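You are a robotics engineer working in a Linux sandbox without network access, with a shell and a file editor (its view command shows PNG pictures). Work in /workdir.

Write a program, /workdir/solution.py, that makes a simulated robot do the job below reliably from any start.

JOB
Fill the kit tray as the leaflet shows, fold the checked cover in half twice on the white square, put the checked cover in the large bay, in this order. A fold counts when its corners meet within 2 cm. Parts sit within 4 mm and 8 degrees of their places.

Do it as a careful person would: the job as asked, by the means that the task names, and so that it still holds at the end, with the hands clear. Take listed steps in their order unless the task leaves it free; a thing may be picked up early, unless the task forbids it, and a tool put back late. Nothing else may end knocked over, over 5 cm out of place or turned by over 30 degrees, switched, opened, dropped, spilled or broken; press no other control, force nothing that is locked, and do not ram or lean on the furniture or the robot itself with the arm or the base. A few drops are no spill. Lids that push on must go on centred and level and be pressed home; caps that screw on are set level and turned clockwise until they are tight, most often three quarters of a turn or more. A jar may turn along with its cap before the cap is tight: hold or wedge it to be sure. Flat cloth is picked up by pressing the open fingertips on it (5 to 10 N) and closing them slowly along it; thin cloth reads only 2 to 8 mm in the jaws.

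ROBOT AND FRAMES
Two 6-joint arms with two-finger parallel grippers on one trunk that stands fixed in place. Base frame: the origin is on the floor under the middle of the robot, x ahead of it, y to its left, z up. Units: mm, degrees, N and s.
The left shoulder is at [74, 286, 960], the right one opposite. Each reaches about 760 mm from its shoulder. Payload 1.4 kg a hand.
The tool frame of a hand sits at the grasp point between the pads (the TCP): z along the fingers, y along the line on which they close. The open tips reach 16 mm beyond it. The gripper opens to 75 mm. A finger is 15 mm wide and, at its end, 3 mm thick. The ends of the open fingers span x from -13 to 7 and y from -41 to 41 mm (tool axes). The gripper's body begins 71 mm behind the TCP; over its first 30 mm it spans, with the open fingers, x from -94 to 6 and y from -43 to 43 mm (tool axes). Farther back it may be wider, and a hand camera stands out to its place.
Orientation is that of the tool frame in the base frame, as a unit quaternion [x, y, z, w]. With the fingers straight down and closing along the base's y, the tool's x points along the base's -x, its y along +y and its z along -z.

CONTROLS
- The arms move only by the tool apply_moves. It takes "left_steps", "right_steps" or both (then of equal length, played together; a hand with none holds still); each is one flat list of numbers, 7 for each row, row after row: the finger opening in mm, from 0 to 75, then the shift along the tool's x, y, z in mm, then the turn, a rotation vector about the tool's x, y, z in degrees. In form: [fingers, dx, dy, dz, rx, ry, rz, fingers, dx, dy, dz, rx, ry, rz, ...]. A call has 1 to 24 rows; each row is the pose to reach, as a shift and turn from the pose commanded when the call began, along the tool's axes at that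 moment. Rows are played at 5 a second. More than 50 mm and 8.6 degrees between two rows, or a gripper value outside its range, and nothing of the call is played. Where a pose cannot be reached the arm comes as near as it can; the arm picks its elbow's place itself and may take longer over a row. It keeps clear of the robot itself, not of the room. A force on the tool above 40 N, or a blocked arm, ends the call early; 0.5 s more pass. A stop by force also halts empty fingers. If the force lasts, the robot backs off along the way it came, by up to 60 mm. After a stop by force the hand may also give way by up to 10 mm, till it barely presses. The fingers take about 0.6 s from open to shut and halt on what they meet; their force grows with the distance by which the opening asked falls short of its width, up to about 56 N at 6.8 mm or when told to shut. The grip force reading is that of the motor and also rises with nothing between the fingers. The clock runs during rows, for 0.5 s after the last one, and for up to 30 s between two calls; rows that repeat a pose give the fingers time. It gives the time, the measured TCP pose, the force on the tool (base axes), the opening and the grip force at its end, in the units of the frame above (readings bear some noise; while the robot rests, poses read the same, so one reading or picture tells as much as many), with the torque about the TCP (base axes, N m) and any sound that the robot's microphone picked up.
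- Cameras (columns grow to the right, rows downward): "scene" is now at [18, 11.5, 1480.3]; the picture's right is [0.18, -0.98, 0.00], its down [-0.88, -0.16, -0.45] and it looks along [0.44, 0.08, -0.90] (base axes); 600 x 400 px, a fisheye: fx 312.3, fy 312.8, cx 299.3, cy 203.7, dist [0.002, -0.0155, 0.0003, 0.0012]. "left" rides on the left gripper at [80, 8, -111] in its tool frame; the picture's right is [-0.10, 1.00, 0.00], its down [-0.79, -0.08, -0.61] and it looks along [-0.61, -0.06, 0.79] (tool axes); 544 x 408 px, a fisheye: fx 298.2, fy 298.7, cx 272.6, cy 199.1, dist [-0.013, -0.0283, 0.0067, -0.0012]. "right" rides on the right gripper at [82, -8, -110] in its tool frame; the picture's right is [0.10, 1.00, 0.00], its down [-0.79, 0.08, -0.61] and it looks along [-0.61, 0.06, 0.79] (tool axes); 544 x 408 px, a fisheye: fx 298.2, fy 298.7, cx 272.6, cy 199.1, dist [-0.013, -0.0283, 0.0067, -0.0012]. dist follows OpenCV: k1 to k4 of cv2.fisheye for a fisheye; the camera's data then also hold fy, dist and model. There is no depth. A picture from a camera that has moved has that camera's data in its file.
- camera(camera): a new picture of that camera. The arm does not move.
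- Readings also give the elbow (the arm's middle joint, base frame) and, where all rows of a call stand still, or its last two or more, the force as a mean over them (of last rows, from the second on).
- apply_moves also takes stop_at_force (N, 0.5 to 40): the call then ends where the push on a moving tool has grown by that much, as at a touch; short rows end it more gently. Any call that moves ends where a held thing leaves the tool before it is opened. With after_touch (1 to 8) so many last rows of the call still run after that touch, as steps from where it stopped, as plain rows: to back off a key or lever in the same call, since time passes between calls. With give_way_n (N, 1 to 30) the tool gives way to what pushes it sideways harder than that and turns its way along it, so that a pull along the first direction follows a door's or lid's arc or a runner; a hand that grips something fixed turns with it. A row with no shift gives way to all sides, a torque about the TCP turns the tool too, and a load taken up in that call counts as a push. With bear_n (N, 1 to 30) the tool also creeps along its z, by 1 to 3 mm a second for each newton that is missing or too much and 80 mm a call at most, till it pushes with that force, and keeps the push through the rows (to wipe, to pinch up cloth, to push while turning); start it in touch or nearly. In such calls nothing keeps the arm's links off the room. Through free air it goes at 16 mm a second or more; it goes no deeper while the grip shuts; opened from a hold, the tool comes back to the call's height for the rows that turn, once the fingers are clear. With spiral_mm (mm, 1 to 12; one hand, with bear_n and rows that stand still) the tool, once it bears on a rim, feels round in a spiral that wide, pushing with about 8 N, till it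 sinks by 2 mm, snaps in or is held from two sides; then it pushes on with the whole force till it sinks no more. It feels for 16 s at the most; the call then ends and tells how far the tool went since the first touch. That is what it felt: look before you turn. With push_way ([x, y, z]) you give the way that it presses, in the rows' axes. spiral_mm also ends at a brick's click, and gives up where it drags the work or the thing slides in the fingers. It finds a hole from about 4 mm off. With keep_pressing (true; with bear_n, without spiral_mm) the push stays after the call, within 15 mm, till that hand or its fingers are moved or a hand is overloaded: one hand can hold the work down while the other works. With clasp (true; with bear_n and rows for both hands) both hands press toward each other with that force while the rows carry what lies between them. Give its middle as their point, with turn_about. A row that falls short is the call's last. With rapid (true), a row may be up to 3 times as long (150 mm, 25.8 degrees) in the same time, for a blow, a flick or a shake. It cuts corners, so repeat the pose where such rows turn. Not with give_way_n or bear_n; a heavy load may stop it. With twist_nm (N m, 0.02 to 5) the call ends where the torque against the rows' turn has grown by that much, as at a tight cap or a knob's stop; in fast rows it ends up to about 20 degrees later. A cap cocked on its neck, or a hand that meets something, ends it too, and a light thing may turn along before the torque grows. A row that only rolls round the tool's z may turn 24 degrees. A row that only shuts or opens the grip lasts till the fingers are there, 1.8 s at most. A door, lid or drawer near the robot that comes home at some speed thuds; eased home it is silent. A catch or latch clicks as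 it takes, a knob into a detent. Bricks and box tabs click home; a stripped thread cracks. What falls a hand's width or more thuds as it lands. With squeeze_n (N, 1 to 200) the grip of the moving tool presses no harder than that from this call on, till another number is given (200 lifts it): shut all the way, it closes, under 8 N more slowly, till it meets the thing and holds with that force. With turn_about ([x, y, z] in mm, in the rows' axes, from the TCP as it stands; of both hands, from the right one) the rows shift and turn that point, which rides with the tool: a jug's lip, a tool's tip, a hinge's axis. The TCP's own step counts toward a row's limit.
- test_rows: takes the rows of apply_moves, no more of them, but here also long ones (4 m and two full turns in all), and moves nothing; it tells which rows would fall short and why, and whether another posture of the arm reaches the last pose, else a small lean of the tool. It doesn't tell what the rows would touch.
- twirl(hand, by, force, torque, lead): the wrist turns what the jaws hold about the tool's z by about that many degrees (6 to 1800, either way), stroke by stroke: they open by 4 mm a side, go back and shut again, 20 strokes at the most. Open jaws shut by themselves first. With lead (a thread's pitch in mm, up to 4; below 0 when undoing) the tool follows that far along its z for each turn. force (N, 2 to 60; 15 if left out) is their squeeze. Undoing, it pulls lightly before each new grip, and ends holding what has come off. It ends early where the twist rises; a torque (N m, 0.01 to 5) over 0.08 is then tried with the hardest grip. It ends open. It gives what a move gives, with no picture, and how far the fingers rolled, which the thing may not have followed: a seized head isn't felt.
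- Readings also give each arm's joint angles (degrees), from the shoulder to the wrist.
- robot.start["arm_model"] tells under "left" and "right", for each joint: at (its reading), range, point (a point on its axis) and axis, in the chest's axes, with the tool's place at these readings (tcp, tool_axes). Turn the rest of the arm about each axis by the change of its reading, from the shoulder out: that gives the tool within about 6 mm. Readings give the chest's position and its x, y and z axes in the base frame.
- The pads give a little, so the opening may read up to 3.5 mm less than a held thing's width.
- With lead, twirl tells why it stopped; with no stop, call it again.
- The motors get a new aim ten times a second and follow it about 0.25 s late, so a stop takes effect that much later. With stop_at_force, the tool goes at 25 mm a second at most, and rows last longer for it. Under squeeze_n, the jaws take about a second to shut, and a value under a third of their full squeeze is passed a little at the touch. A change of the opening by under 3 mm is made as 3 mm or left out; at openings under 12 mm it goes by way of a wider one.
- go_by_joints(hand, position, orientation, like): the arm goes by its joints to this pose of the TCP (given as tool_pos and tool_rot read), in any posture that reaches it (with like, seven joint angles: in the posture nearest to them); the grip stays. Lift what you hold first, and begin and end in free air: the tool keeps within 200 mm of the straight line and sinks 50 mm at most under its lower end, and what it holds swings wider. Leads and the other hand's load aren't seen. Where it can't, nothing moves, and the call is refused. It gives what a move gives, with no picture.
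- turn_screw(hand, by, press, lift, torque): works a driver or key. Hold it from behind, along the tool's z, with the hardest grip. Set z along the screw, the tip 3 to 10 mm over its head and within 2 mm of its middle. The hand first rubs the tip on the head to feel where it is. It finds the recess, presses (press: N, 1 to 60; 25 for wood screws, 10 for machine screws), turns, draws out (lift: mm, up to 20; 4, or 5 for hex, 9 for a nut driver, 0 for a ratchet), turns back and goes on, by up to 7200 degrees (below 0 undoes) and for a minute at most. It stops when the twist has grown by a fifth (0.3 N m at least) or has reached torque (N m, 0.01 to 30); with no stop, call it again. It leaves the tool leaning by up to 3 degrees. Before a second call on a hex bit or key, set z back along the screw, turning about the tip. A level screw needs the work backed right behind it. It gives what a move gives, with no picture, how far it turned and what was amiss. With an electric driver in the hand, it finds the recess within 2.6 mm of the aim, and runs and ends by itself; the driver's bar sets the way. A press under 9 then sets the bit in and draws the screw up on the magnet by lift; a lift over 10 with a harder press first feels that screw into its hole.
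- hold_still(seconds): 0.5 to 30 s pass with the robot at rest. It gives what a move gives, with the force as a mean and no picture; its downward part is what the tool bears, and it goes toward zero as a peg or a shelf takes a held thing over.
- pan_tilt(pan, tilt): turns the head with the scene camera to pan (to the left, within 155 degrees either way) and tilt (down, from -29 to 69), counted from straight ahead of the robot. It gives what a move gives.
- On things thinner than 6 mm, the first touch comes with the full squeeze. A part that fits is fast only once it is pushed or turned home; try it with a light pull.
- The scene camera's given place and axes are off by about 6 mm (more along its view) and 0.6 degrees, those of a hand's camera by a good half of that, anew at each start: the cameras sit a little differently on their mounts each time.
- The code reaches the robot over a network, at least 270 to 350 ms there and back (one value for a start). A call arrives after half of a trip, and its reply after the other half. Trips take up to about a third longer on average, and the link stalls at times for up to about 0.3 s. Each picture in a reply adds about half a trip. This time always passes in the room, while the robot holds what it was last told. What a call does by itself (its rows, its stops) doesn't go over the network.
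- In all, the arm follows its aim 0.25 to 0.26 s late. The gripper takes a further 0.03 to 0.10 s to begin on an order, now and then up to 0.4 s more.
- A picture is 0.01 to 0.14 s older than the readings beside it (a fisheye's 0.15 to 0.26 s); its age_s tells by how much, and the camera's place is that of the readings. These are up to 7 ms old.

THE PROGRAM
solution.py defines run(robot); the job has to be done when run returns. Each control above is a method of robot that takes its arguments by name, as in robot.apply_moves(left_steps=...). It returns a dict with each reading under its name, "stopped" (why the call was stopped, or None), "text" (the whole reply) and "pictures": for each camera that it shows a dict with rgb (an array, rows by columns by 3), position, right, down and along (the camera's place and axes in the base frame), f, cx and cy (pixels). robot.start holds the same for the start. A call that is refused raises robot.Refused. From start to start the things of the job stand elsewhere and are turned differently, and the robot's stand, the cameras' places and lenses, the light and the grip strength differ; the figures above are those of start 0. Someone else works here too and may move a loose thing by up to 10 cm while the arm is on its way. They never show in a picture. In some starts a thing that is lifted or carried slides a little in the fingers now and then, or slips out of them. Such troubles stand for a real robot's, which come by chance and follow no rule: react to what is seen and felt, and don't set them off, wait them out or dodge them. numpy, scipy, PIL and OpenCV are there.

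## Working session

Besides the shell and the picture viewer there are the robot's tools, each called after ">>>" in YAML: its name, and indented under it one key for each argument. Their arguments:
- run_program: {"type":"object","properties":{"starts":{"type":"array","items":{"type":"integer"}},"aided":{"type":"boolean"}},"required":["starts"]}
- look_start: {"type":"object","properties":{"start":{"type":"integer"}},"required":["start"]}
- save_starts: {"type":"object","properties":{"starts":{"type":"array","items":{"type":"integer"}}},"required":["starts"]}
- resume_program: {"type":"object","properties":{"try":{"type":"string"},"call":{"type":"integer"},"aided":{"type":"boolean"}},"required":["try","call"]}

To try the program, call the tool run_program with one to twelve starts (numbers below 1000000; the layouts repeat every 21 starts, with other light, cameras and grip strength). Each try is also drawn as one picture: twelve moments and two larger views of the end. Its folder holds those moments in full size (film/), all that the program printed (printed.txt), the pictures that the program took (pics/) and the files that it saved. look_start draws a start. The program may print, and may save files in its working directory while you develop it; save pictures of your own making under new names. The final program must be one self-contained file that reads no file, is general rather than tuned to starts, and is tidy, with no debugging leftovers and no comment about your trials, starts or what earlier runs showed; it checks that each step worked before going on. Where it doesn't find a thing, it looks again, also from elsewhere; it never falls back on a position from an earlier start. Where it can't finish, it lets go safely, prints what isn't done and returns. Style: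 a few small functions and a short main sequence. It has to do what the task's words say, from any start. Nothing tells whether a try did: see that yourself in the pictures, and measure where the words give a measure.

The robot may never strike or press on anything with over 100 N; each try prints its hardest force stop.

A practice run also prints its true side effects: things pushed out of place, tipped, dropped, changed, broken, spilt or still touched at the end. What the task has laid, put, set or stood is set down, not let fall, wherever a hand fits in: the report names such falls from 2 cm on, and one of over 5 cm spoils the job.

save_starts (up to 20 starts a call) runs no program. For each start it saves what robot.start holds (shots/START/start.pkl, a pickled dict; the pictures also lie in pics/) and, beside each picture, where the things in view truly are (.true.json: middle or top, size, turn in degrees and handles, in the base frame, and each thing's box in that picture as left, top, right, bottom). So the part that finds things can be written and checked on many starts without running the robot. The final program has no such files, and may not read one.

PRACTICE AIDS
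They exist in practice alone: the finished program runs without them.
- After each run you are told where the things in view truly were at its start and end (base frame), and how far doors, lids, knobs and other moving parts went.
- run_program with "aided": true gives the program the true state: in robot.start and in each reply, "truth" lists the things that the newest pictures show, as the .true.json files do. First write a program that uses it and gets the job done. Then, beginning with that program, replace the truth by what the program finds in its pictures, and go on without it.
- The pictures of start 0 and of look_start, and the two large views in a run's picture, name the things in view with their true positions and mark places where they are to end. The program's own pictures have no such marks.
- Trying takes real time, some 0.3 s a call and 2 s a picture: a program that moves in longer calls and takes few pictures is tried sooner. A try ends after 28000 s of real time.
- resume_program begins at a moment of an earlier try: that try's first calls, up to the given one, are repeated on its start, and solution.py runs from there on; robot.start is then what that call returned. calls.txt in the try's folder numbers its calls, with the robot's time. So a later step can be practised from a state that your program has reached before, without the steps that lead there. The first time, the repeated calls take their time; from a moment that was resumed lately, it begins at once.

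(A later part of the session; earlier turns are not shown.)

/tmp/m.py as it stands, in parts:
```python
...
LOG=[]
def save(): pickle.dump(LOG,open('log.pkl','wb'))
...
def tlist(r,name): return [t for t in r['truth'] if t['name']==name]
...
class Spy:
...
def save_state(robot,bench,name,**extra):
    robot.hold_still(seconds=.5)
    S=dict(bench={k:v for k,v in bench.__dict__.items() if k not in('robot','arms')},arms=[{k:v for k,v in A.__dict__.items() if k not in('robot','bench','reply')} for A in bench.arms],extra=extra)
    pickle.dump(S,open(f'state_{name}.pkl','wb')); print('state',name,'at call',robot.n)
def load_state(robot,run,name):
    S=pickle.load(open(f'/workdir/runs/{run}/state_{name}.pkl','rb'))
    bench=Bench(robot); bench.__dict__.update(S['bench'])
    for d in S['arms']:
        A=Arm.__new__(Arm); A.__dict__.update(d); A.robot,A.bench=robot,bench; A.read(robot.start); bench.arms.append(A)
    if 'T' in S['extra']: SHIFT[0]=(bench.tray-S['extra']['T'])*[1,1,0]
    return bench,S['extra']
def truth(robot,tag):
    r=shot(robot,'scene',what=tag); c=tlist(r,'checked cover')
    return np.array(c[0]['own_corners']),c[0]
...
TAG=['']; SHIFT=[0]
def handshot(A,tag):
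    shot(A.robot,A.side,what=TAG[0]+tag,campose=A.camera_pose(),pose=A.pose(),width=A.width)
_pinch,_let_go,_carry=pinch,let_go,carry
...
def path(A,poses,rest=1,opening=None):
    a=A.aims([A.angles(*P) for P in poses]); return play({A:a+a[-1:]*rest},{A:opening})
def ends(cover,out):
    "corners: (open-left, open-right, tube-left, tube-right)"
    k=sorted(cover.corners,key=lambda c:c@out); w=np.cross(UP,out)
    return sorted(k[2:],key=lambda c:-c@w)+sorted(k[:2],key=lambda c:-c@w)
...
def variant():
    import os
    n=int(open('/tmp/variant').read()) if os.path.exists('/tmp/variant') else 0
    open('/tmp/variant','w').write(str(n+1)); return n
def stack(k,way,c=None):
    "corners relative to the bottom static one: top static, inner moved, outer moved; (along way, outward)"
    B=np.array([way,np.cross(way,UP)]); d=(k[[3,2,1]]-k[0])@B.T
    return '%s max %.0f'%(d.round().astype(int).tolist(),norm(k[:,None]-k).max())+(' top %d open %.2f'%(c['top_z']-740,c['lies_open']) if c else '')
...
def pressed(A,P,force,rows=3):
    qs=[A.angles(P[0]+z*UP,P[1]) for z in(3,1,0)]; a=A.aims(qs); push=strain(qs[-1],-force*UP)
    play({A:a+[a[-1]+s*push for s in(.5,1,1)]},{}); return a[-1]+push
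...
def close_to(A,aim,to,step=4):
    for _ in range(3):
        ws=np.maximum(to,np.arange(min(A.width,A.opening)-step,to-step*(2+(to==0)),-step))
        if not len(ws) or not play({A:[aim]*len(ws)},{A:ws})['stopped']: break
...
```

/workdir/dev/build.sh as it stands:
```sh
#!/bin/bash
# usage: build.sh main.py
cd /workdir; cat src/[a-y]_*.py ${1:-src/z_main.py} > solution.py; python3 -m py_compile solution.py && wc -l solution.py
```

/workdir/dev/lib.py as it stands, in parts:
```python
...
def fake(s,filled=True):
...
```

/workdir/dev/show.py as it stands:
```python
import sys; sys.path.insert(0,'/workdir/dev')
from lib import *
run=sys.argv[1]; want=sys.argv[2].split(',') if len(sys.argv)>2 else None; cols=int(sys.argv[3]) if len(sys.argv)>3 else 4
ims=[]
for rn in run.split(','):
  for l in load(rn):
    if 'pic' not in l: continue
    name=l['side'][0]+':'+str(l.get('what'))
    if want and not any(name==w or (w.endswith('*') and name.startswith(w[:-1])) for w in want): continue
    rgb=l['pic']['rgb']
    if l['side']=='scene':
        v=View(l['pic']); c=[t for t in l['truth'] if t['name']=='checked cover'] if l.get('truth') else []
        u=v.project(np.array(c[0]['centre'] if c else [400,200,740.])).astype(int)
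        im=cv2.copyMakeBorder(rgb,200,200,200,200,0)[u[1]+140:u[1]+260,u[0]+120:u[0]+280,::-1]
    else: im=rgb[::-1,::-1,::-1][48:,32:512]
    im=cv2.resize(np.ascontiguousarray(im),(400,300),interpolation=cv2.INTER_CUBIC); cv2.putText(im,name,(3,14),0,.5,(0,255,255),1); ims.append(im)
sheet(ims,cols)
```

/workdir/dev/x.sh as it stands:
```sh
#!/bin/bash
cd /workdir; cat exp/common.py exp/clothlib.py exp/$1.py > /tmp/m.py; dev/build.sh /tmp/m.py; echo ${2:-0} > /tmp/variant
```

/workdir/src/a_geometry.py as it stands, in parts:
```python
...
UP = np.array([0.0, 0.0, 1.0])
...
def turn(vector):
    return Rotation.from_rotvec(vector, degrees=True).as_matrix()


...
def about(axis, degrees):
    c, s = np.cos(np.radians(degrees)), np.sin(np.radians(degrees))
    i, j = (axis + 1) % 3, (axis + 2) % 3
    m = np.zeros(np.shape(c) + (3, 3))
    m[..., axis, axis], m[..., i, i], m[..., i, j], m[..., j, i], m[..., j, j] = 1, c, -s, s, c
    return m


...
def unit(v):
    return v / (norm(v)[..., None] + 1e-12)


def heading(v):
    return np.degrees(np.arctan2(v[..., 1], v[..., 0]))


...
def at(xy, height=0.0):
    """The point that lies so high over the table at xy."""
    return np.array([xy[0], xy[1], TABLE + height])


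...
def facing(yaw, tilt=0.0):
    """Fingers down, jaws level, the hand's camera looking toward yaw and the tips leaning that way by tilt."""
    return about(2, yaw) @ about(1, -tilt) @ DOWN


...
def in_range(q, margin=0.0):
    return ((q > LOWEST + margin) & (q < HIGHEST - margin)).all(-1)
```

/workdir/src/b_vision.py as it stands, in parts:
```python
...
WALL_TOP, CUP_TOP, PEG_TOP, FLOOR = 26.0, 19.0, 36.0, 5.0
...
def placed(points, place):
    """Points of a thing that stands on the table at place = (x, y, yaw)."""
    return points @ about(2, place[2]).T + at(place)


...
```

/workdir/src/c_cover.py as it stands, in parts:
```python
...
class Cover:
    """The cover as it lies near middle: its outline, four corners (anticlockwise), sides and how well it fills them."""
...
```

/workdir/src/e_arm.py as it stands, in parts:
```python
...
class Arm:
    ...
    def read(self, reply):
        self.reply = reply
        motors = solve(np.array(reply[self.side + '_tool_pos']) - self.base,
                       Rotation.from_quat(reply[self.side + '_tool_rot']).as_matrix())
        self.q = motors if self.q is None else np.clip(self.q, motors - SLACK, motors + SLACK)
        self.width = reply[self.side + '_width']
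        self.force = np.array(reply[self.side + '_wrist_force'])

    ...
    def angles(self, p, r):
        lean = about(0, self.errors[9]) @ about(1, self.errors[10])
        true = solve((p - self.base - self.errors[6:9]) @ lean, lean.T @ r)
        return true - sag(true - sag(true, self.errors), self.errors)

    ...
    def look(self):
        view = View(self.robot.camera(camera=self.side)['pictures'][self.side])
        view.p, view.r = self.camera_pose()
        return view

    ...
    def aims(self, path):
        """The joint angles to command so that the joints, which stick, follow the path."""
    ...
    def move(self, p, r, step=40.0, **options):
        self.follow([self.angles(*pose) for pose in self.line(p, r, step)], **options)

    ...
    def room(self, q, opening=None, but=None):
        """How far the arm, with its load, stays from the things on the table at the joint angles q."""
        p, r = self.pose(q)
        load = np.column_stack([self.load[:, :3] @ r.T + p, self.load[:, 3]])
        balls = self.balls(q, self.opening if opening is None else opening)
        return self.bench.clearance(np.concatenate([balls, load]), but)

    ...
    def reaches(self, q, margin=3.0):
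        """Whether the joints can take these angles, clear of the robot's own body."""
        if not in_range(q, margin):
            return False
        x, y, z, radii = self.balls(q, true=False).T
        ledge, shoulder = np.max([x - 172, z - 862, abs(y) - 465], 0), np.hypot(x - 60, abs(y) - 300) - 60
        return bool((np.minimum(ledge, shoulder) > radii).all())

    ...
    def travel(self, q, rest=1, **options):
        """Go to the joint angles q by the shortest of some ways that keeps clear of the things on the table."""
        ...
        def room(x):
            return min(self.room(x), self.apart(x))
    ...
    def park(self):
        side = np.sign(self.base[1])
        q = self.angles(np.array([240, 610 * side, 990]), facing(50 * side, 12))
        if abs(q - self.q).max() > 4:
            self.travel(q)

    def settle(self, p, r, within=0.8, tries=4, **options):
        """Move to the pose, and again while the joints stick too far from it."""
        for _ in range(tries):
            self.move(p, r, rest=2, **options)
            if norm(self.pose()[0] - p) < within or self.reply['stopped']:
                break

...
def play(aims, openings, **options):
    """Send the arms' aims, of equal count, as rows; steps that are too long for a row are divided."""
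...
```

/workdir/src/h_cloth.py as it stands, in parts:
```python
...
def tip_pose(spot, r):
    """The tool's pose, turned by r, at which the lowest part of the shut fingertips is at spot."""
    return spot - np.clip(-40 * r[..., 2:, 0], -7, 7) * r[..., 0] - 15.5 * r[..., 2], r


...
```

>>> resume_program:
  try: "022_start1"
  call: 85
  aided: true

```text
start 1: the program ran to its end; ended at 288 s after 41 calls; force stops 0; side effects: none; picture: runs/053_start1/film.png
truly, at the start (base frame, mm): thread spool middle [525.0, -154.0, 768.0], turned -146.0 degrees; thread spool middle [674.0, -300.0, 768.0], turned -95.0 degrees; braid reel middle [589.0, -328.0, 760.0], turned -99.0 degrees; needle tube middle [514.0, -433.0, 769.0], turned -73.0 degrees; button tin middle [587.0, -66.0, 760.0], turned 68.0 degrees; pincushion middle [568.0, -243.0, 763.0], turned 92.0 degrees; checked cover middle [466.0, 197.0, 741.0], its own corners [[303.0, 347.0, 741.0], [316.0, 45.0, 742.0], [620.0, 53.0, 741.0], [606.0, 355.0, 741.0]], 100% lying open; white square top [435.0, 190.0, 740.0], turned -90.0 degrees; large bay top [375.0, -240.0, 745.0], turned -90.0 degrees; kit tray middle [375.0, -175.0, 758.0], turned -90.0 degrees
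truly, at the end (base frame, mm): thread spool middle [525.0, -154.0, 768.0], turned -146.0 degrees; thread spool middle [674.0, -300.0, 768.0], turned -95.0 degrees; braid reel middle [589.0, -328.0, 760.0], turned -99.0 degrees; needle tube middle [514.0, -433.0, 769.0], turned -73.0 degrees; button tin middle [587.0, -66.0, 760.0], turned 68.0 degrees; pincushion middle [568.0, -243.0, 763.0], turned 92.0 degrees; checked cover middle [386.0, 130.0, 747.0], its own corners [[446.0, 236.0, 742.0], [449.0, 199.0, 744.0], [452.0, 197.0, 741.0], [430.0, 200.0, 748.0]], 30% lying open; white square top [435.0, 190.0, 740.0], turned -90.0 degrees; large bay top [375.0, -240.0, 745.0], turned -90.0 degrees; fabric roll middle [380.0, 955.0, 775.0], turned -90.0 degrees
{'bias': 4, 'ws': ((48, 32), (74, 38), (60, 38))}
 c[166 166 y1 w48]=2.2 shut A(124 113) B(109 114) hang [14, 53, 45, 45]
=> [[-36, -17], [-39, 5], [-37, 2]] max 40 top 33 open 0.30
state folded at call 41
```

>>> resume_program:
  try: "022_start1"
  call: 85
  aided: true

```text
start 1: the program ran to its end; ended at 278 s after 33 calls; force stops 0; side effects: none; picture: runs/054_start1/film.png
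truly, at the start (base frame, mm): thread spool middle [525.0, -154.0, 768.0], turned -146.0 degrees; thread spool middle [674.0, -300.0, 768.0], turned -95.0 degrees; braid reel middle [589.0, -328.0, 760.0], turned -99.0 degrees; needle tube middle [514.0, -433.0, 769.0], turned -73.0 degrees; button tin middle [587.0, -66.0, 760.0], turned 68.0 degrees; pincushion middle [568.0, -243.0, 763.0], turned 92.0 degrees; checked cover middle [466.0, 197.0, 741.0], its own corners [[303.0, 347.0, 741.0], [316.0, 45.0, 742.0], [620.0, 53.0, 741.0], [606.0, 355.0, 741.0]], 100% lying open; white square top [435.0, 190.0, 740.0], turned -90.0 degrees; large bay top [375.0, -240.0, 745.0], turned -90.0 degrees; kit tray middle [375.0, -175.0, 758.0], turned -90.0 degrees
truly, at the end (base frame, mm): thread spool middle [525.0, -154.0, 768.0], turned -146.0 degrees; thread spool middle [674.0, -300.0, 768.0], turned -95.0 degrees; braid reel middle [589.0, -328.0, 760.0], turned -99.0 degrees; needle tube middle [514.0, -433.0, 769.0], turned -73.0 degrees; button tin middle [587.0, -66.0, 760.0], turned 68.0 degrees; pincushion middle [568.0, -243.0, 763.0], turned 92.0 degrees; checked cover middle [383.0, 211.0, 746.0], its own corners [[437.0, 123.0, 741.0], [463.0, 143.0, 741.0], [461.0, 139.0, 742.0], [445.0, 147.0, 741.0]], 28% lying open; white square top [435.0, 190.0, 740.0], turned -90.0 degrees; large bay top [375.0, -240.0, 745.0], turned -90.0 degrees; fabric roll middle [380.0, 955.0, 775.0], turned -90.0 degrees
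{'sense': -1, 'to': -60}
 c[166 166 y1 w74]=3.3 shut A(114 97) B(113 99) hang [36, 51, 60, 63]
=> [[24, 9], [15, 24], [19, 27]] max 33 top 29 open 0.28
state folded at call 33
```

```bash
cd /workdir; python3 dev/show.py 051_start1,052_start1,054_start1,053_start1 'l:2g,l:2shut,l:2hang,l:2laid,s:2done' 6
```

```text
(no output)
```

View /workdir/m.png

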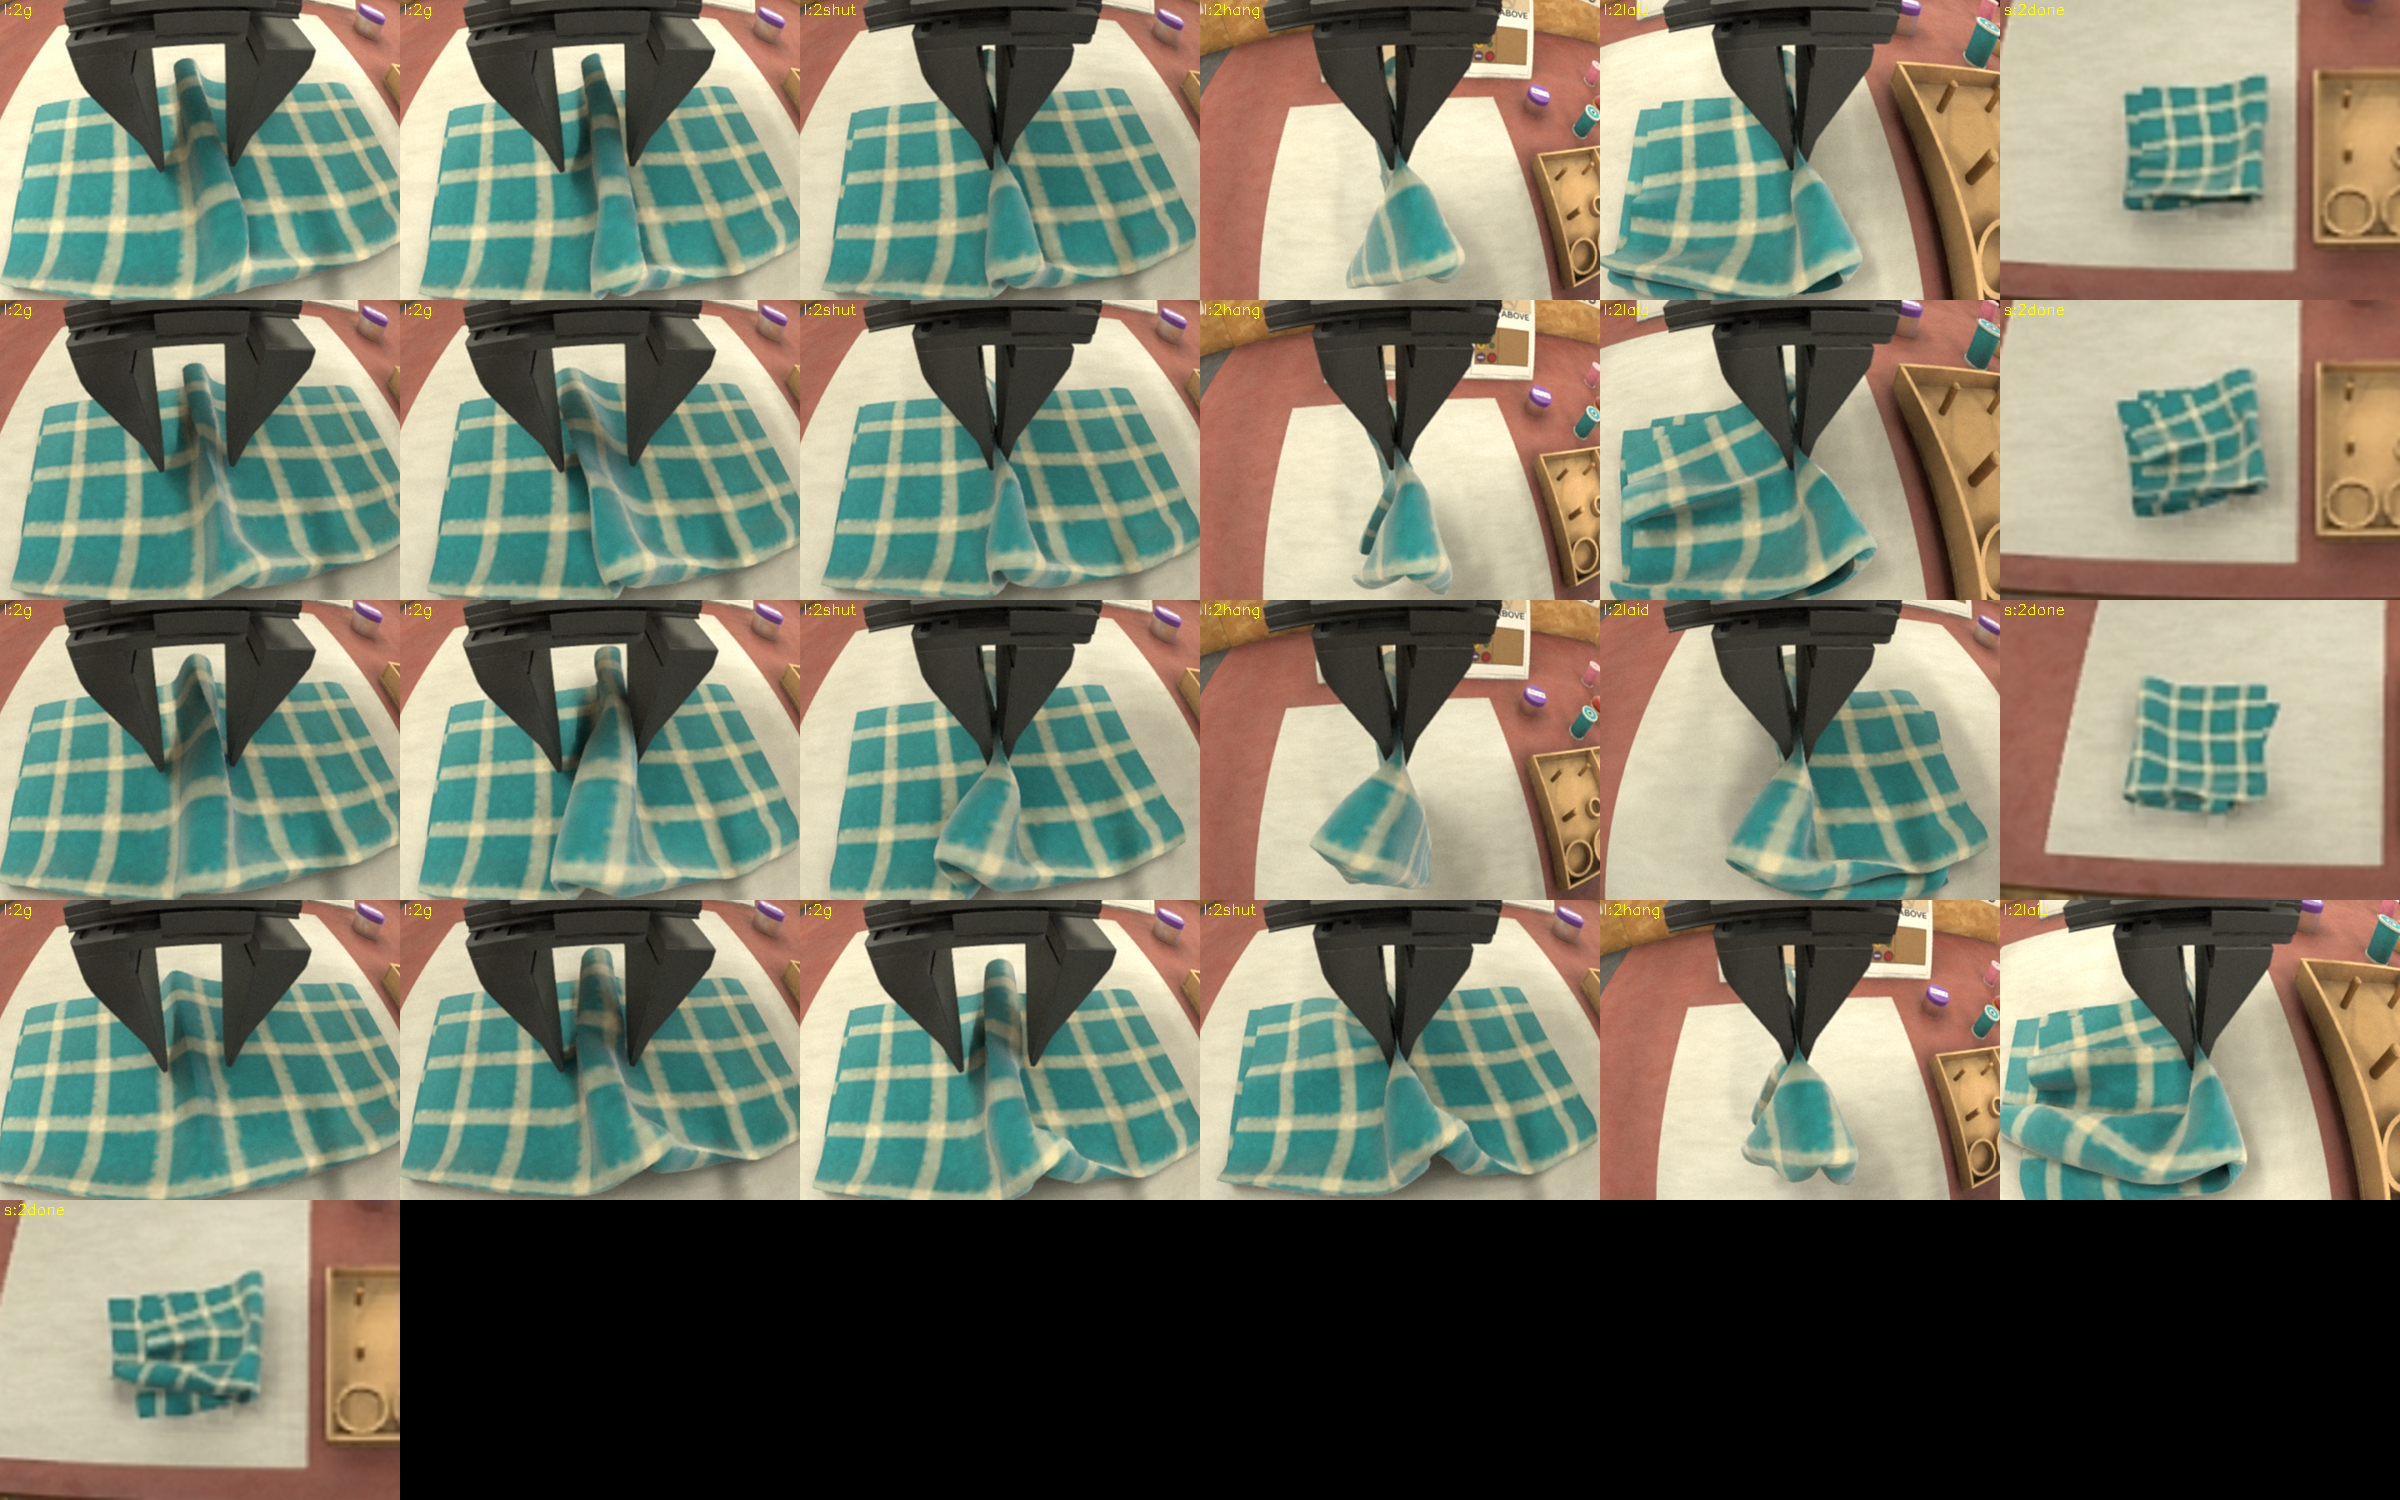

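```bash
cd /workdir; cat > exp/h1.py <<'E'
def rolled(way,roll):
    out=np.cross(UP,way); return turn(-out*roll)@facing(heading(out))
def jaw_pose(A,spot,way,roll,w):
    "the lower finger's pad tip at spot"
    r=rolled(way,roll); n=np.cross(r[:,0],r[:,2]); n*=np.sign(n@way)
    return spot-15.5*r[:,2]+n*w/2,r
def reach(A,p,r):
    way=heading(p-A.base); tip=p+15.5*r[:,2]
    for lean in range(0,50,2):
        r2=about(2,way)@about(1,-lean)@about(2,-way)@r
        if in_range(A.angles(tip-15.5*r2[:,2],r2),4): break
    return tip-15.5*r2[:,2],r2
def tent(robot,bench,d=62,inset=18,w=74,mid=38,f=10,roll=60,gap=40,depth=18,h=7):
    L=bench.arms[0]; X=np.array([1.,0,0]); TAG[0]='2'
    cover=Cover(bench.look(),bench.square); ol,o_r,tl,tr=ends(cover,X); way=unit(o_r-ol); out=np.cross(UP,way)
    e=ol+unit(tl-ol)*d; e2=o_r+unit(tr-o_r)*d
    p,r=tip_pose(e+inset*way+2*UP,facing(heading(way))); print(L.angles(p,r))
    L.travel(L.angles(p+45*UP,r),opening=w); _carry({L:(p+14*UP,r)},15); L.settle(p+7*UP,r,1.5,2); aim=pressed(L,(p,r),f); close_to(L,aim,mid); handshot(L,'g')
    L.move(p+8*UP,r,rest=2); L.move(p+8*UP,r,opening=60,rest=3); L.move(p+70*UP,r,rest=2); handshot(L,'tent')
    k,c=truth(robot,'x'); print('tent',(k[[0,3]]+SHIFT[0]-ol).round())
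    P=lambda s,z,g=gap: jaw_pose(L,e+s*way+z*UP,way,roll,g); print(L.angles(*P(-30,h)),L.room(L.angles(*P(-30,h)),gap))
    L.travel(L.angles(*P(-40,60)),opening=gap); L.move(*P(-30,h+8),15); L.settle(*P(-25,h),1.5,2); handshot(L,'mouth')
    L.move(*P(depth,h),5,rest=2); handshot(L,'in')
    gs=np.maximum(0,np.arange(gap-5,-11,-5)); a=L.aims([L.angles(*P(depth,h+8*(1-g/gap),g)) for g in gs]); play({L:a},{L:gs}); close_to(L,a[-1],0); print('w',L.width); handshot(L,'shut')
    return e,e2,way,P(depth,h+8,0)
def over(robot,bench,e,e2,way,P,roll=60,end=-25,depth=18,top=120,beyond=0):
    L=bench.arms[0]; a,b=e+depth*way,e2+(beyond-depth)*way
    def pose(u):
        t=(1-np.cos(np.pi*u))/2; z=15+(top-15)*np.sin(np.pi*u)
        return reach(L,*jaw_pose(L,a+(b-a)*t+z*UP,way,roll+(end-roll)*min(1,u*1.3),0))
    for i,(u0,u1) in enumerate(((0,.25),(.25,.5),(.5,.8),(.8,1))):
        path(L,[pose(u) for u in np.linspace(u0,u1,10)[1:]],rest=1); handshot(L,'o%d'%i); k,c=truth(robot,'o'); print(L.width,stack(k,-way),end=' | ')
    p,r=L.pose(); path(L,[reach(L,p+way*s+UP*z,r) for s,z in((0,0),(0,-3),(3,-6),(10,-6),(20,-5),(30,0),(40,15),(45,40),(45,80))],opening=[6,10,14,16])
    bench.look(); k,c=truth(robot,'2done'); print('\n=>',stack(k,-way,c))
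def run(robot):
  try:
    robot=Spy(robot); bench,ex=load_state(robot,'022_start1','strip')
    over(robot,bench,*tent(robot,bench))
  finally: save()
E
dev/x.sh h1; cat > dev/t33.py <<'E'
import sys; sys.path.insert(0,'/workdir/dev')
from lib import *
exec(open('/workdir/exp/h1.py').read().split('def tent')[0])
for s in (0,1,2,4,11,13):
    b,(L,R),k,Ly=fake(s); way=np.array([0,-1.,0]); x=max(345,b.square[0]-100)
    print(b.square[:2],end=' ')
    for y,rolls in((150,(70,65,60,55,50,45,40)),(-130,(-60,-50,-40,-30,-20,-10,0))):
        for roll in rolls:
            q=L.angles(*jaw_pose(L,at([x,b.square[1]+y],7 if y>0 else 15),way,roll,30*(y>0)))
            if L.reaches(q) and L.room(q,30.*(y>0))>0: print(roll,q.round(),end=' '); break
    print()
E
python3 dev/t33.py
```

```text
1237 solution.py
[435. 140.] 70 [ 25.  66.  89.  75. -58. -54.] -20 [-47.  65.  55.  74.  14.  49.] 
[435. 190.] 65 [ 31.  66.  83.  79. -51. -55.] -30 [-45.  65.  60.  77.  21.  49.] 
[385. 290.] 50 [ 39.  65.  72.  80. -36. -52.] -40 [-38.  58.  80.  69.  30.  46.] 
[485. 290.] 45 [ 35.  67.  64.  79. -35. -45.] -40 [-35.  64.  67.  75.  32.  42.] 
[335. 240.] 55 [ 35.  63.  81.  76. -42. -51.] -40 [-43.  65.  64.  80.  28.  51.] 
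[385. 140.] 70 [ 25.  66.  89.  75. -58. -54.] -20 [-47.  65.  55.  74.  14.  49.] 
```

>>> resume_program:
  try: "022_start1"
  call: 85
  aided: true

```text
start 1: the program ran to its end; ended at 282 s after 39 calls; force stops 0; side effects: none; picture: runs/055_start1/film.png
truly, at the start (base frame, mm): thread spool middle [525.0, -154.0, 768.0], turned -146.0 degrees; thread spool middle [674.0, -300.0, 768.0], turned -95.0 degrees; braid reel middle [589.0, -328.0, 760.0], turned -99.0 degrees; needle tube middle [514.0, -433.0, 769.0], turned -73.0 degrees; button tin middle [587.0, -66.0, 760.0], turned 68.0 degrees; pincushion middle [568.0, -243.0, 763.0], turned 92.0 degrees; checked cover middle [466.0, 197.0, 741.0], its own corners [[303.0, 347.0, 741.0], [316.0, 45.0, 742.0], [620.0, 53.0, 741.0], [606.0, 355.0, 741.0]], 100% lying open; white square top [435.0, 190.0, 740.0], turned -90.0 degrees; large bay top [375.0, -240.0, 745.0], turned -90.0 degrees; kit tray middle [375.0, -175.0, 758.0], turned -90.0 degrees
truly, at the end (base frame, mm): thread spool middle [525.0, -154.0, 768.0], turned -146.0 degrees; thread spool middle [674.0, -300.0, 768.0], turned -95.0 degrees; braid reel middle [589.0, -328.0, 760.0], turned -99.0 degrees; needle tube middle [514.0, -433.0, 769.0], turned -73.0 degrees; button tin middle [587.0, -66.0, 760.0], turned 68.0 degrees; pincushion middle [568.0, -243.0, 763.0], turned 92.0 degrees; checked cover middle [394.0, 101.0, 747.0], its own corners [[453.0, 19.0, 744.0], [464.0, 43.0, 741.0], [464.0, 38.0, 742.0], [458.0, 11.0, 741.0]], 27% lying open; white square top [435.0, 190.0, 740.0], turned -90.0 degrees; large bay top [375.0, -240.0, 745.0], turned -90.0 degrees
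[ -6.3  35.1 114.4  33.4   2.7 -84.5]
tent [[-13.   6.   1.]
 [-14.  -0.   3.]]
[ 27.4  70.7  65.1  85.1 -48.1 -46.5] 4.574658038382495
## 13 run>tent>travel>follow>play  ['r as the arm can: row 18 (row 18: joint 4 at its end (1 is at the shoulder); short by 10.0 mm and 4.0 degrees)']
w 2.2
2.2 [[4, 6], [-257, 12], [-252, 12]] max 277 | 2.2 [[-5, 8], [-152, 15], [-147, 15]] max 198 | 2.2 [[-12, 4], [-28, 10], [-23, 10]] max 95 | 2.2 [[-27, 21], [-23, 28], [-18, 29]] max 63 | 
=> [[-8, 5], [19, 11], [24, 12]] max 33 top 40 open 0.27
```

```bash
cd /workdir; python3 dev/show.py 055_start1 'l:2*,s:2done,s:o' 5
```

```text
(no output)
```

View /workdir/m.png

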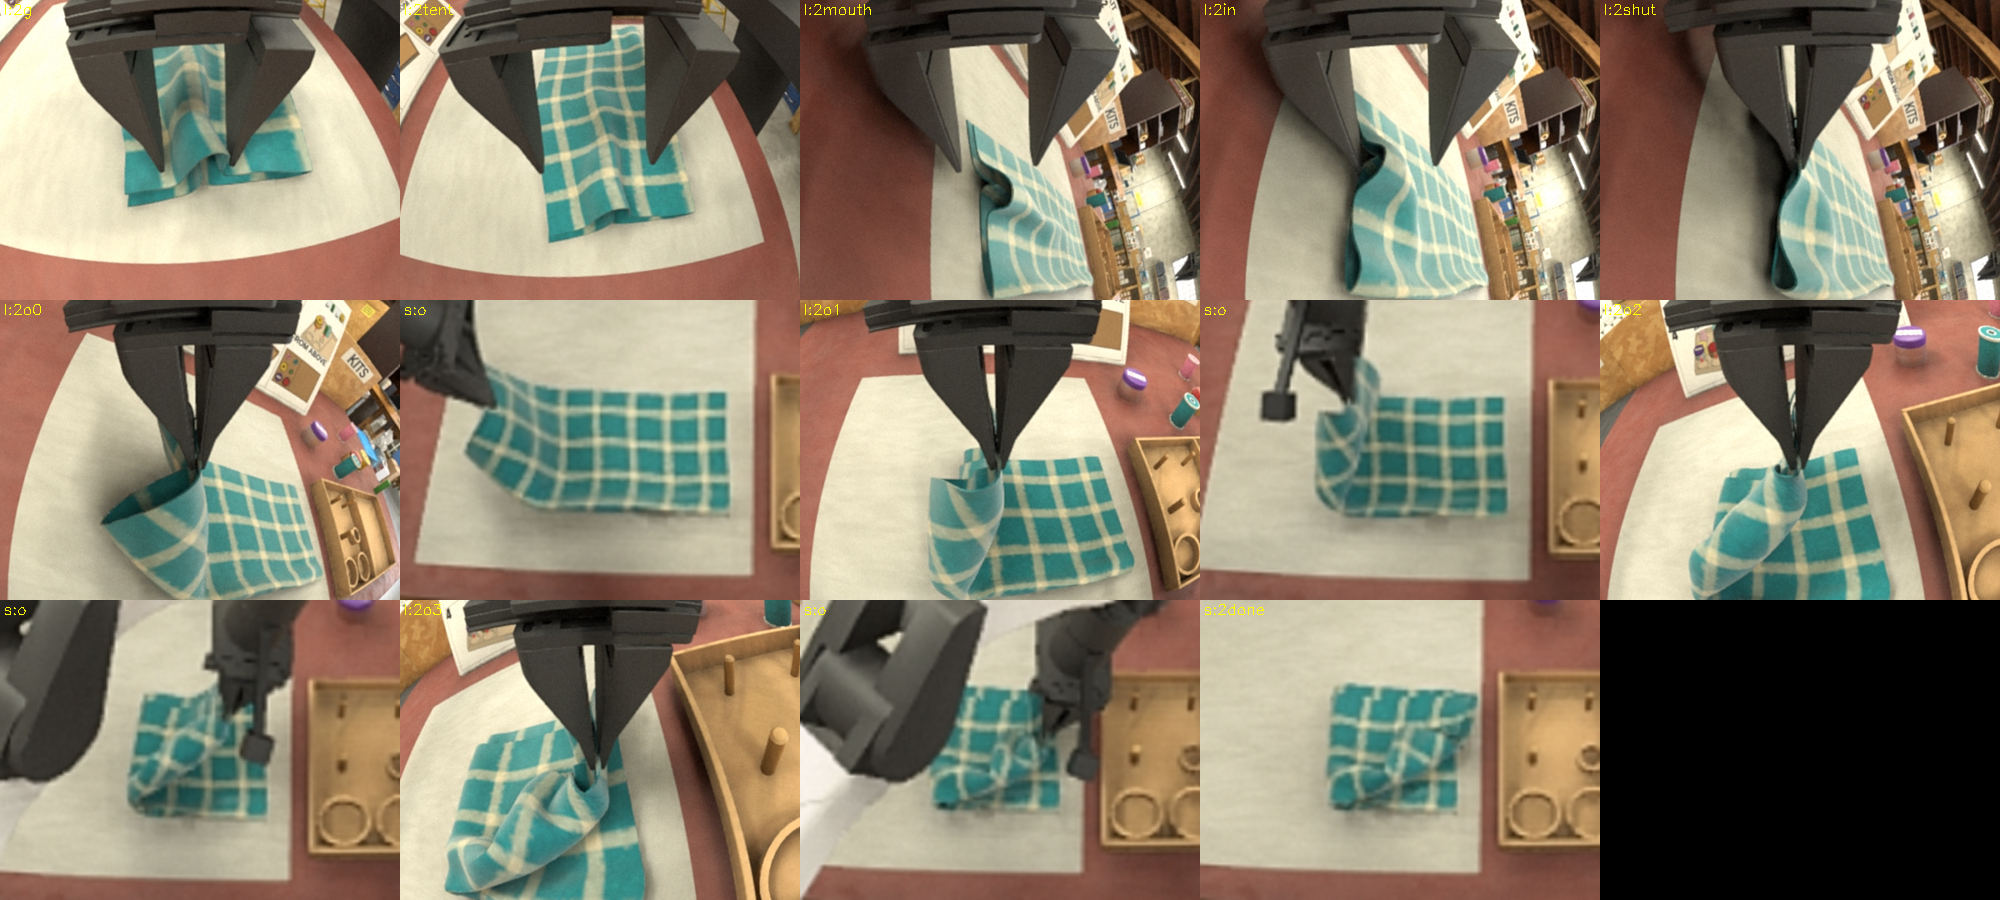

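```bash
cd /workdir; python3 - <<'E'
s=open('exp/h1.py').read()
s=s[:s.index('def over')].replace("; print(L.angles(p,r))","").replace("; print(L.angles(*P(-30,h)),L.room(L.angles(*P(-30,h)),gap))","").replace("print('tent',(k[[0,3]]+SHIFT[0]-ol).round())","print('tent',(k[[0,3]]+SHIFT[0]-ol)[:,:2].round().tolist(),end=' ')").replace("L.travel(L.angles(*P(-40,60)),opening=gap)","L.travel(L.angles(*reach(L,*P(-40,60))),opening=gap)")
s+='''def over(robot,bench,e,e2,way,P,roll=60,end=-50,depth=18,top=55,beyond=-12,pull=90,flip=.45,low=14):
    L=bench.arms[0]; a,b=e+(depth-pull)*way,e2+(beyond-depth-pull)*way
    if pull: path(L,[reach(L,*jaw_pose(L,a+pull*way*(1-u)+15*UP,way,roll-10*u,0)) for u in np.linspace(0,1,10)[1:]]); roll-=10
    def pose(u):
        z=np.interp(u,[0,.06,.2,.8,1],[15,.6*top,top,top*.85,low])
        return reach(L,*jaw_pose(L,a+(b-a)*u+z*UP,way,roll+(end-roll)*min(1,u/flip),0))
    for i,(u0,u1) in enumerate(((0,.15),(.15,.35),(.35,.7),(.7,1))):
        path(L,[pose(u) for u in np.linspace(u0,u1,11)[1:]],rest=1); handshot(L,'o%d'%i)
    k,c=truth(robot,'o'); print(L.width,stack(k,-way),end=' | ')
    p,r=L.pose(); n=np.cross(r[:,0],r[:,2]); n*=np.sign(n[2]); ws=[6,12,18,24,24,24,24,24,24]
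    path(L,[reach(L,p+way*s+UP*z+n*(w-2)/2,r) for (s,z),w in zip(((0,0),(0,-2),(0,-3),(4,-3),(12,-2),(22,0),(35,8),(45,35),(45,80)),ws)],opening=ws)
    bench.look(); k,c=truth(robot,'2done'); print('\\n=>',stack(k,-way,c))
VAR=[(dict(d=70),dict()),(dict(d=70),dict(top=38)),(dict(d=70),dict(end=-30,pull=0,top=45))]
def run(robot):
  try:
    a,b=VAR[variant()]; print(a,b)
    robot=Spy(robot); bench,ex=load_state(robot,'022_start1','strip')
    over(robot,bench,*tent(robot,bench,**a),**b); save_state(robot,bench,'folded')
  finally: save()
'''
open('exp/h1.py','w').write(s)
E
dev/x.sh h1
```

```text
1242 solution.py
```

>>> resume_program:
  try: "022_start1"
  call: 85
  aided: true

```text
start 1: the program ran to its end; ended at 284 s after 38 calls; force stops 0; side effects: none; picture: runs/056_start1/film.png
truly, at the start (base frame, mm): thread spool middle [525.0, -154.0, 768.0], turned -146.0 degrees; thread spool middle [674.0, -300.0, 768.0], turned -95.0 degrees; braid reel middle [589.0, -328.0, 760.0], turned -99.0 degrees; needle tube middle [514.0, -433.0, 769.0], turned -73.0 degrees; button tin middle [587.0, -66.0, 760.0], turned 68.0 degrees; pincushion middle [568.0, -243.0, 763.0], turned 92.0 degrees; checked cover middle [466.0, 197.0, 741.0], its own corners [[303.0, 347.0, 741.0], [316.0, 45.0, 742.0], [620.0, 53.0, 741.0], [606.0, 355.0, 741.0]], 100% lying open; white square top [435.0, 190.0, 740.0], turned -90.0 degrees; large bay top [375.0, -240.0, 745.0], turned -90.0 degrees; kit tray middle [375.0, -175.0, 758.0], turned -90.0 degrees
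truly, at the end (base frame, mm): thread spool middle [525.0, -154.0, 768.0], turned -146.0 degrees; thread spool middle [674.0, -300.0, 768.0], turned -95.0 degrees; braid reel middle [589.0, -328.0, 760.0], turned -99.0 degrees; needle tube middle [514.0, -433.0, 769.0], turned -73.0 degrees; button tin middle [587.0, -66.0, 760.0], turned 68.0 degrees; pincushion middle [568.0, -243.0, 763.0], turned 92.0 degrees; checked cover middle [389.0, 199.0, 746.0], its own corners [[445.0, 135.0, 746.0], [469.0, 125.0, 741.0], [470.0, 123.0, 743.0], [450.0, 132.0, 744.0]], 28% lying open; white square top [435.0, 190.0, 740.0], turned -90.0 degrees; large bay top [375.0, -240.0, 745.0], turned -90.0 degrees; fabric roll middle [380.0, 955.0, 775.0], turned -90.0 degrees
{'d': 70} {}
tent [[-16.0, 5.0], [-17.0, -0.0]] w 3.0
3.0 [[-5, 5], [-20, 27], [-18, 27]] max 42 | 
=> [[-3, 5], [-13, 25], [-11, 24]] max 28 top 27 open 0.28
state folded at call 38
```

>>> resume_program:
  try: "022_start1"
  call: 85
  aided: true

```text
start 1: the program ran to its end; ended at 286 s after 39 calls; force stops 0; side effects: none; picture: runs/057_start1/film.png
truly, at the start (base frame, mm): thread spool middle [525.0, -154.0, 768.0], turned -146.0 degrees; thread spool middle [674.0, -300.0, 768.0], turned -95.0 degrees; braid reel middle [589.0, -328.0, 760.0], turned -99.0 degrees; needle tube middle [514.0, -433.0, 769.0], turned -73.0 degrees; button tin middle [587.0, -66.0, 760.0], turned 68.0 degrees; pincushion middle [568.0, -243.0, 763.0], turned 92.0 degrees; checked cover middle [466.0, 197.0, 741.0], its own corners [[303.0, 347.0, 741.0], [316.0, 45.0, 742.0], [620.0, 53.0, 741.0], [606.0, 355.0, 741.0]], 100% lying open; white square top [435.0, 190.0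, 740.0], turned -90.0 degrees; large bay top [375.0, -240.0, 745.0], turned -90.0 degrees; kit tray middle [375.0, -175.0, 758.0], turned -90.0 degrees
truly, at the end (base frame, mm): thread spool middle [525.0, -154.0, 768.0], turned -146.0 degrees; thread spool middle [674.0, -300.0, 768.0], turned -95.0 degrees; braid reel middle [589.0, -328.0, 760.0], turned -99.0 degrees; needle tube middle [514.0, -433.0, 769.0], turned -73.0 degrees; button tin middle [587.0, -66.0, 760.0], turned 68.0 degrees; pincushion middle [568.0, -243.0, 763.0], turned 92.0 degrees; checked cover middle [395.0, 193.0, 746.0], its own corners [[450.0, 129.0, 746.0], [478.0, 118.0, 741.0], [479.0, 117.0, 742.0], [450.0, 127.0, 744.0]], 28% lying open; white square top [435.0, 190.0, 740.0], turned -90.0 degrees; large bay top [375.0, -240.0, 745.0], turned -90.0 degrees; fabric roll middle [380.0, 955.0, 775.0], turned -90.0 degrees
{'d': 70} {'top': 38}
tent [[-14.0, 5.0], [-14.0, -0.0]] w 2.2
2.2 [[-7, 4], [-23, 38], [-21, 37]] max 58 | 
=> [[-2, 0], [-13, 29], [-12, 28]] max 32 top 31 open 0.28
state folded at call 39
```

```bash
cd /workdir; python3 dev/show.py 056_start1,057_start1 'l:2mouth,l:2in,l:2shut,l:2o*,s:2done' 4
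```

```text
(no output)
```

View /workdir/m.png

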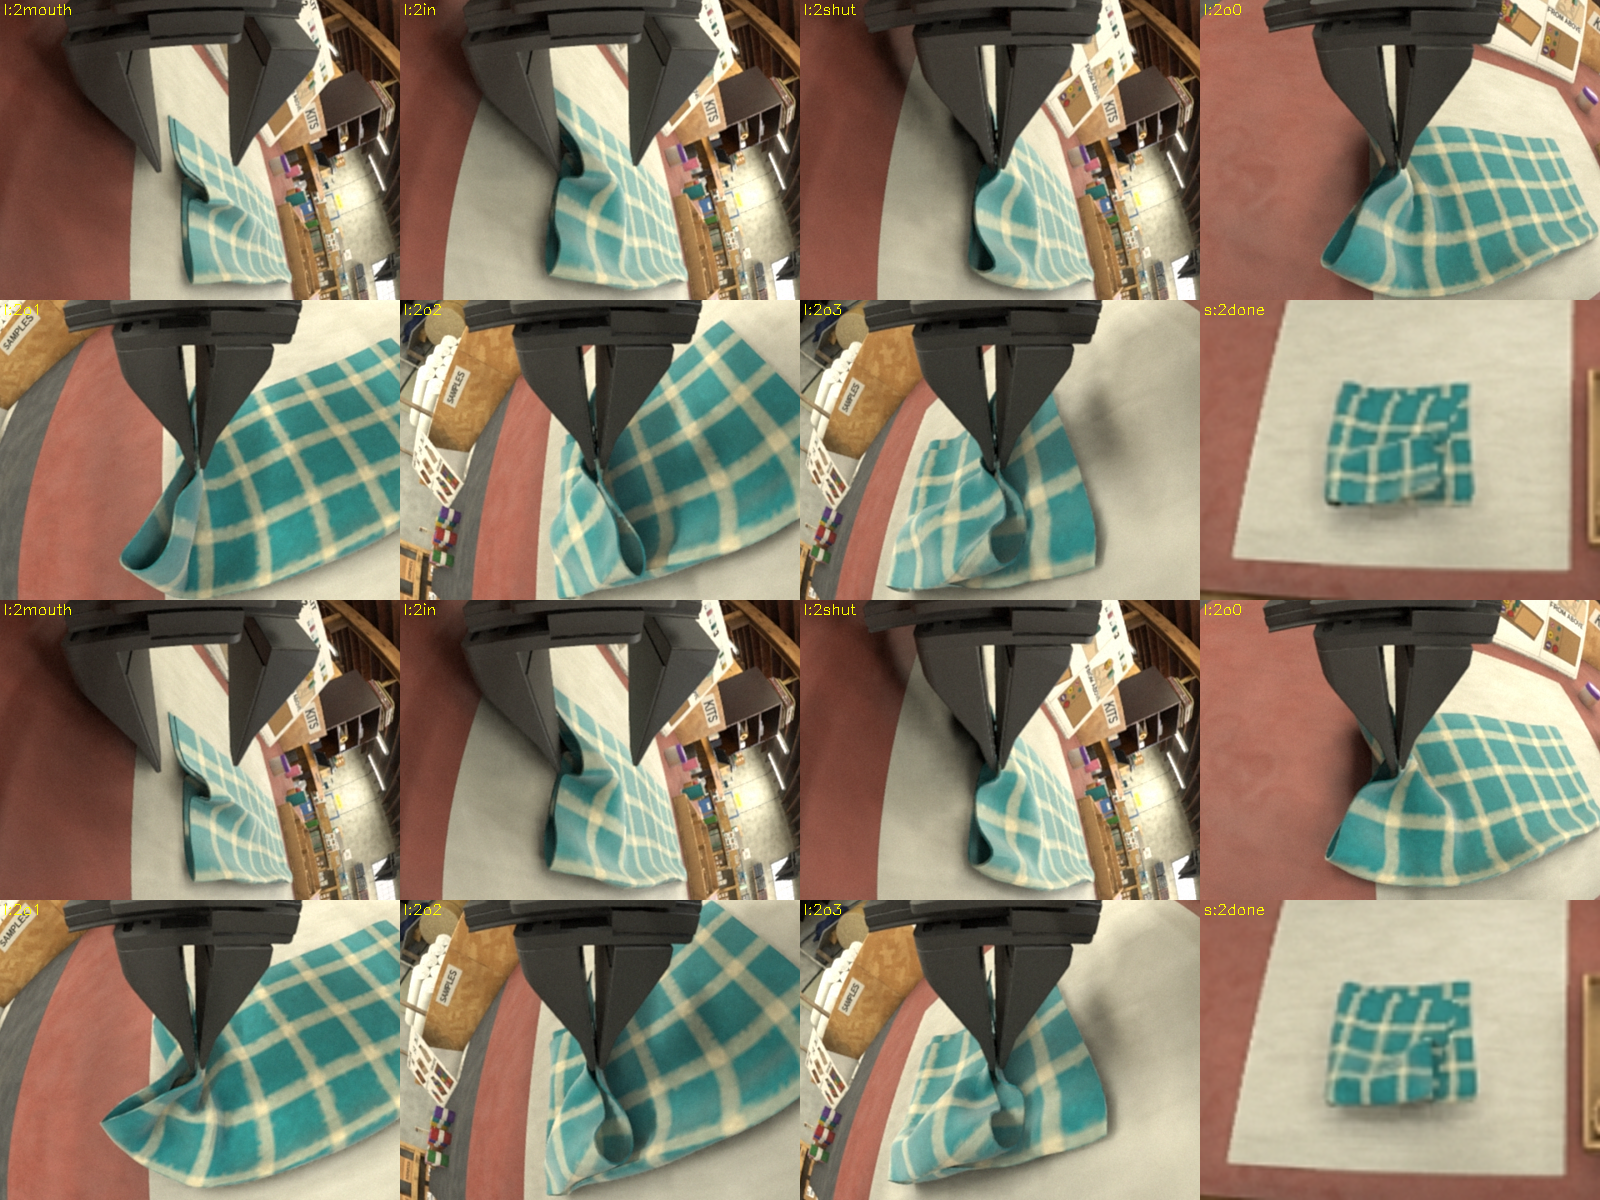

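```bash
cd /workdir; python3 - <<'E'
s=open('exp/h1.py').read()
s=s[:s.index('VAR=')]
open('exp/h1lib.py','w').write(s)
open('exp/h2.py','w').write(s+'''
def stow(robot,bench,d=62,inset=28,w=74,mid=36,f=12,roll=55,gap=48,depth=24,h=5,end=40,twice=0):
    L,R=bench.arms; X=np.array([1.,0,0]); TAG[0]='3'
    cover=Cover(bench.look(),bench.square); ol,o_r,tl,tr=ends(cover,X); way=unit(ol-o_r+tl-tr); out=np.cross(way,UP)
    e=o_r+unit(tr-o_r)*d; k,c=truth(robot,'x'); k0=k; print(stack(k,way))
    p,r=tip_pose(e+inset*way+4*UP,facing(heading(-way))); print(L.angles(p,r))
    L.travel(L.angles(p+55*UP,r),opening=w); _carry({L:(p+20*UP,r)},15)
    for i in range(1+twice):
        L.settle(p+9*UP,r,1.5,2); aim=pressed(L,(p,r),f); close_to(L,aim,mid); handshot(L,'g')
        L.move(p+10*UP,r,rest=2); L.move(p+10*UP,r,opening=60,rest=3)
    L.move(p+70*UP,r,rest=2); L.park()
    k,c=truth(robot,'tent'); print('tent',(k-k0)[[0,3,2,1],:2].round().tolist())
    def P(s,z,g=gap,roll=roll,e=e,way=way):
        r=rolled(-way,-roll); n=np.cross(r[:,0],r[:,2]); n*=np.sign(n[2]); return e+s*way+z*UP-15.5*r[:,2]+n*g/2,r
    print(R.angles(*P(-30,h)),R.room(R.angles(*P(-30,h)),gap))
    R.travel(R.angles(*reach(R,*P(-40,70))),opening=gap); R.move(*P(-30,h+8),15); R.settle(*P(-25,h),1.5,2); handshot(R,'mouth')
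    R.move(*P(depth,h),5,rest=2); handshot(R,'in')
    gs=np.maximum(0,np.arange(gap-5,-11,-5)); a=R.aims([R.angles(*P(depth,h+10*(1-g/gap),g)) for g in gs]); play({R:a},{R:gs}); close_to(R,a[-1],0); print('w',R.width); handshot(R,'shut')
    path(R,[reach(R,*P(depth+20*np.sin(np.pi*u),h+10+190*u,0,roll*(1-u)+20*u)) for u in np.linspace(0,1,18)[1:]],rest=2); handshot(R,'hang'); k,c=truth(robot,'3hang'); print('hang',R.width,stack(k,way))
    bay=placed(np.array([0,-65,FLOOR]),bench.tray); y=about(2,bench.tray[2])[:,1]; n=150-depth; b=bay+(75-d)*np.cross(y,UP)
    Q=lambda s,z,roll: reach(R,*P(s,z,0,roll,b,y))
    R.move(*Q(95,n+75,20),25,rest=4)
    T=np.array([(95,n+75,20),(62,n+12,25),(35,n-18,30),(5,n-50,35),(-25,n-82,end),(75-n,16,end)])
    path(R,[Q(*[np.interp(u,range(6),c) for c in T.T]) for u in np.linspace(0,5,22)[1:]]); handshot(R,'laid'); k,c=truth(robot,'x'); print(stack(k,y))
    p,r=R.pose(); ws=[6,12,18,20,20,20,20,20]
    path(R,[reach(R,p-y*s+UP*z,r) for (s,z),w in zip(((0,0),(0,0),(0,1),(6,6),(14,16),(22,30),(30,50),(35,90)),ws)],opening=ws)
    bench.look(); k,c=truth(robot,'3done'); print('=>',stack(k,y,c),'in bay',(np.array(c['centre'])-tlist(LOG[-1],'large bay')[0]['top']).round())
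VAR=[dict(),dict(twice=1,mid=46)]
def run(robot):
  try:
    a=VAR[variant()]; print(a)
    robot=Spy(robot); bench,ex=load_state(robot,'056_start1','folded')
    stow(robot,bench,**a)
  finally: save()
''')
E
dev/x.sh h2; tail -2 runs/056_start1/calls.txt | cut -c1-200
```

```text
1269 solution.py
122 281.9 s camera
123 283.4 s hold_still
```

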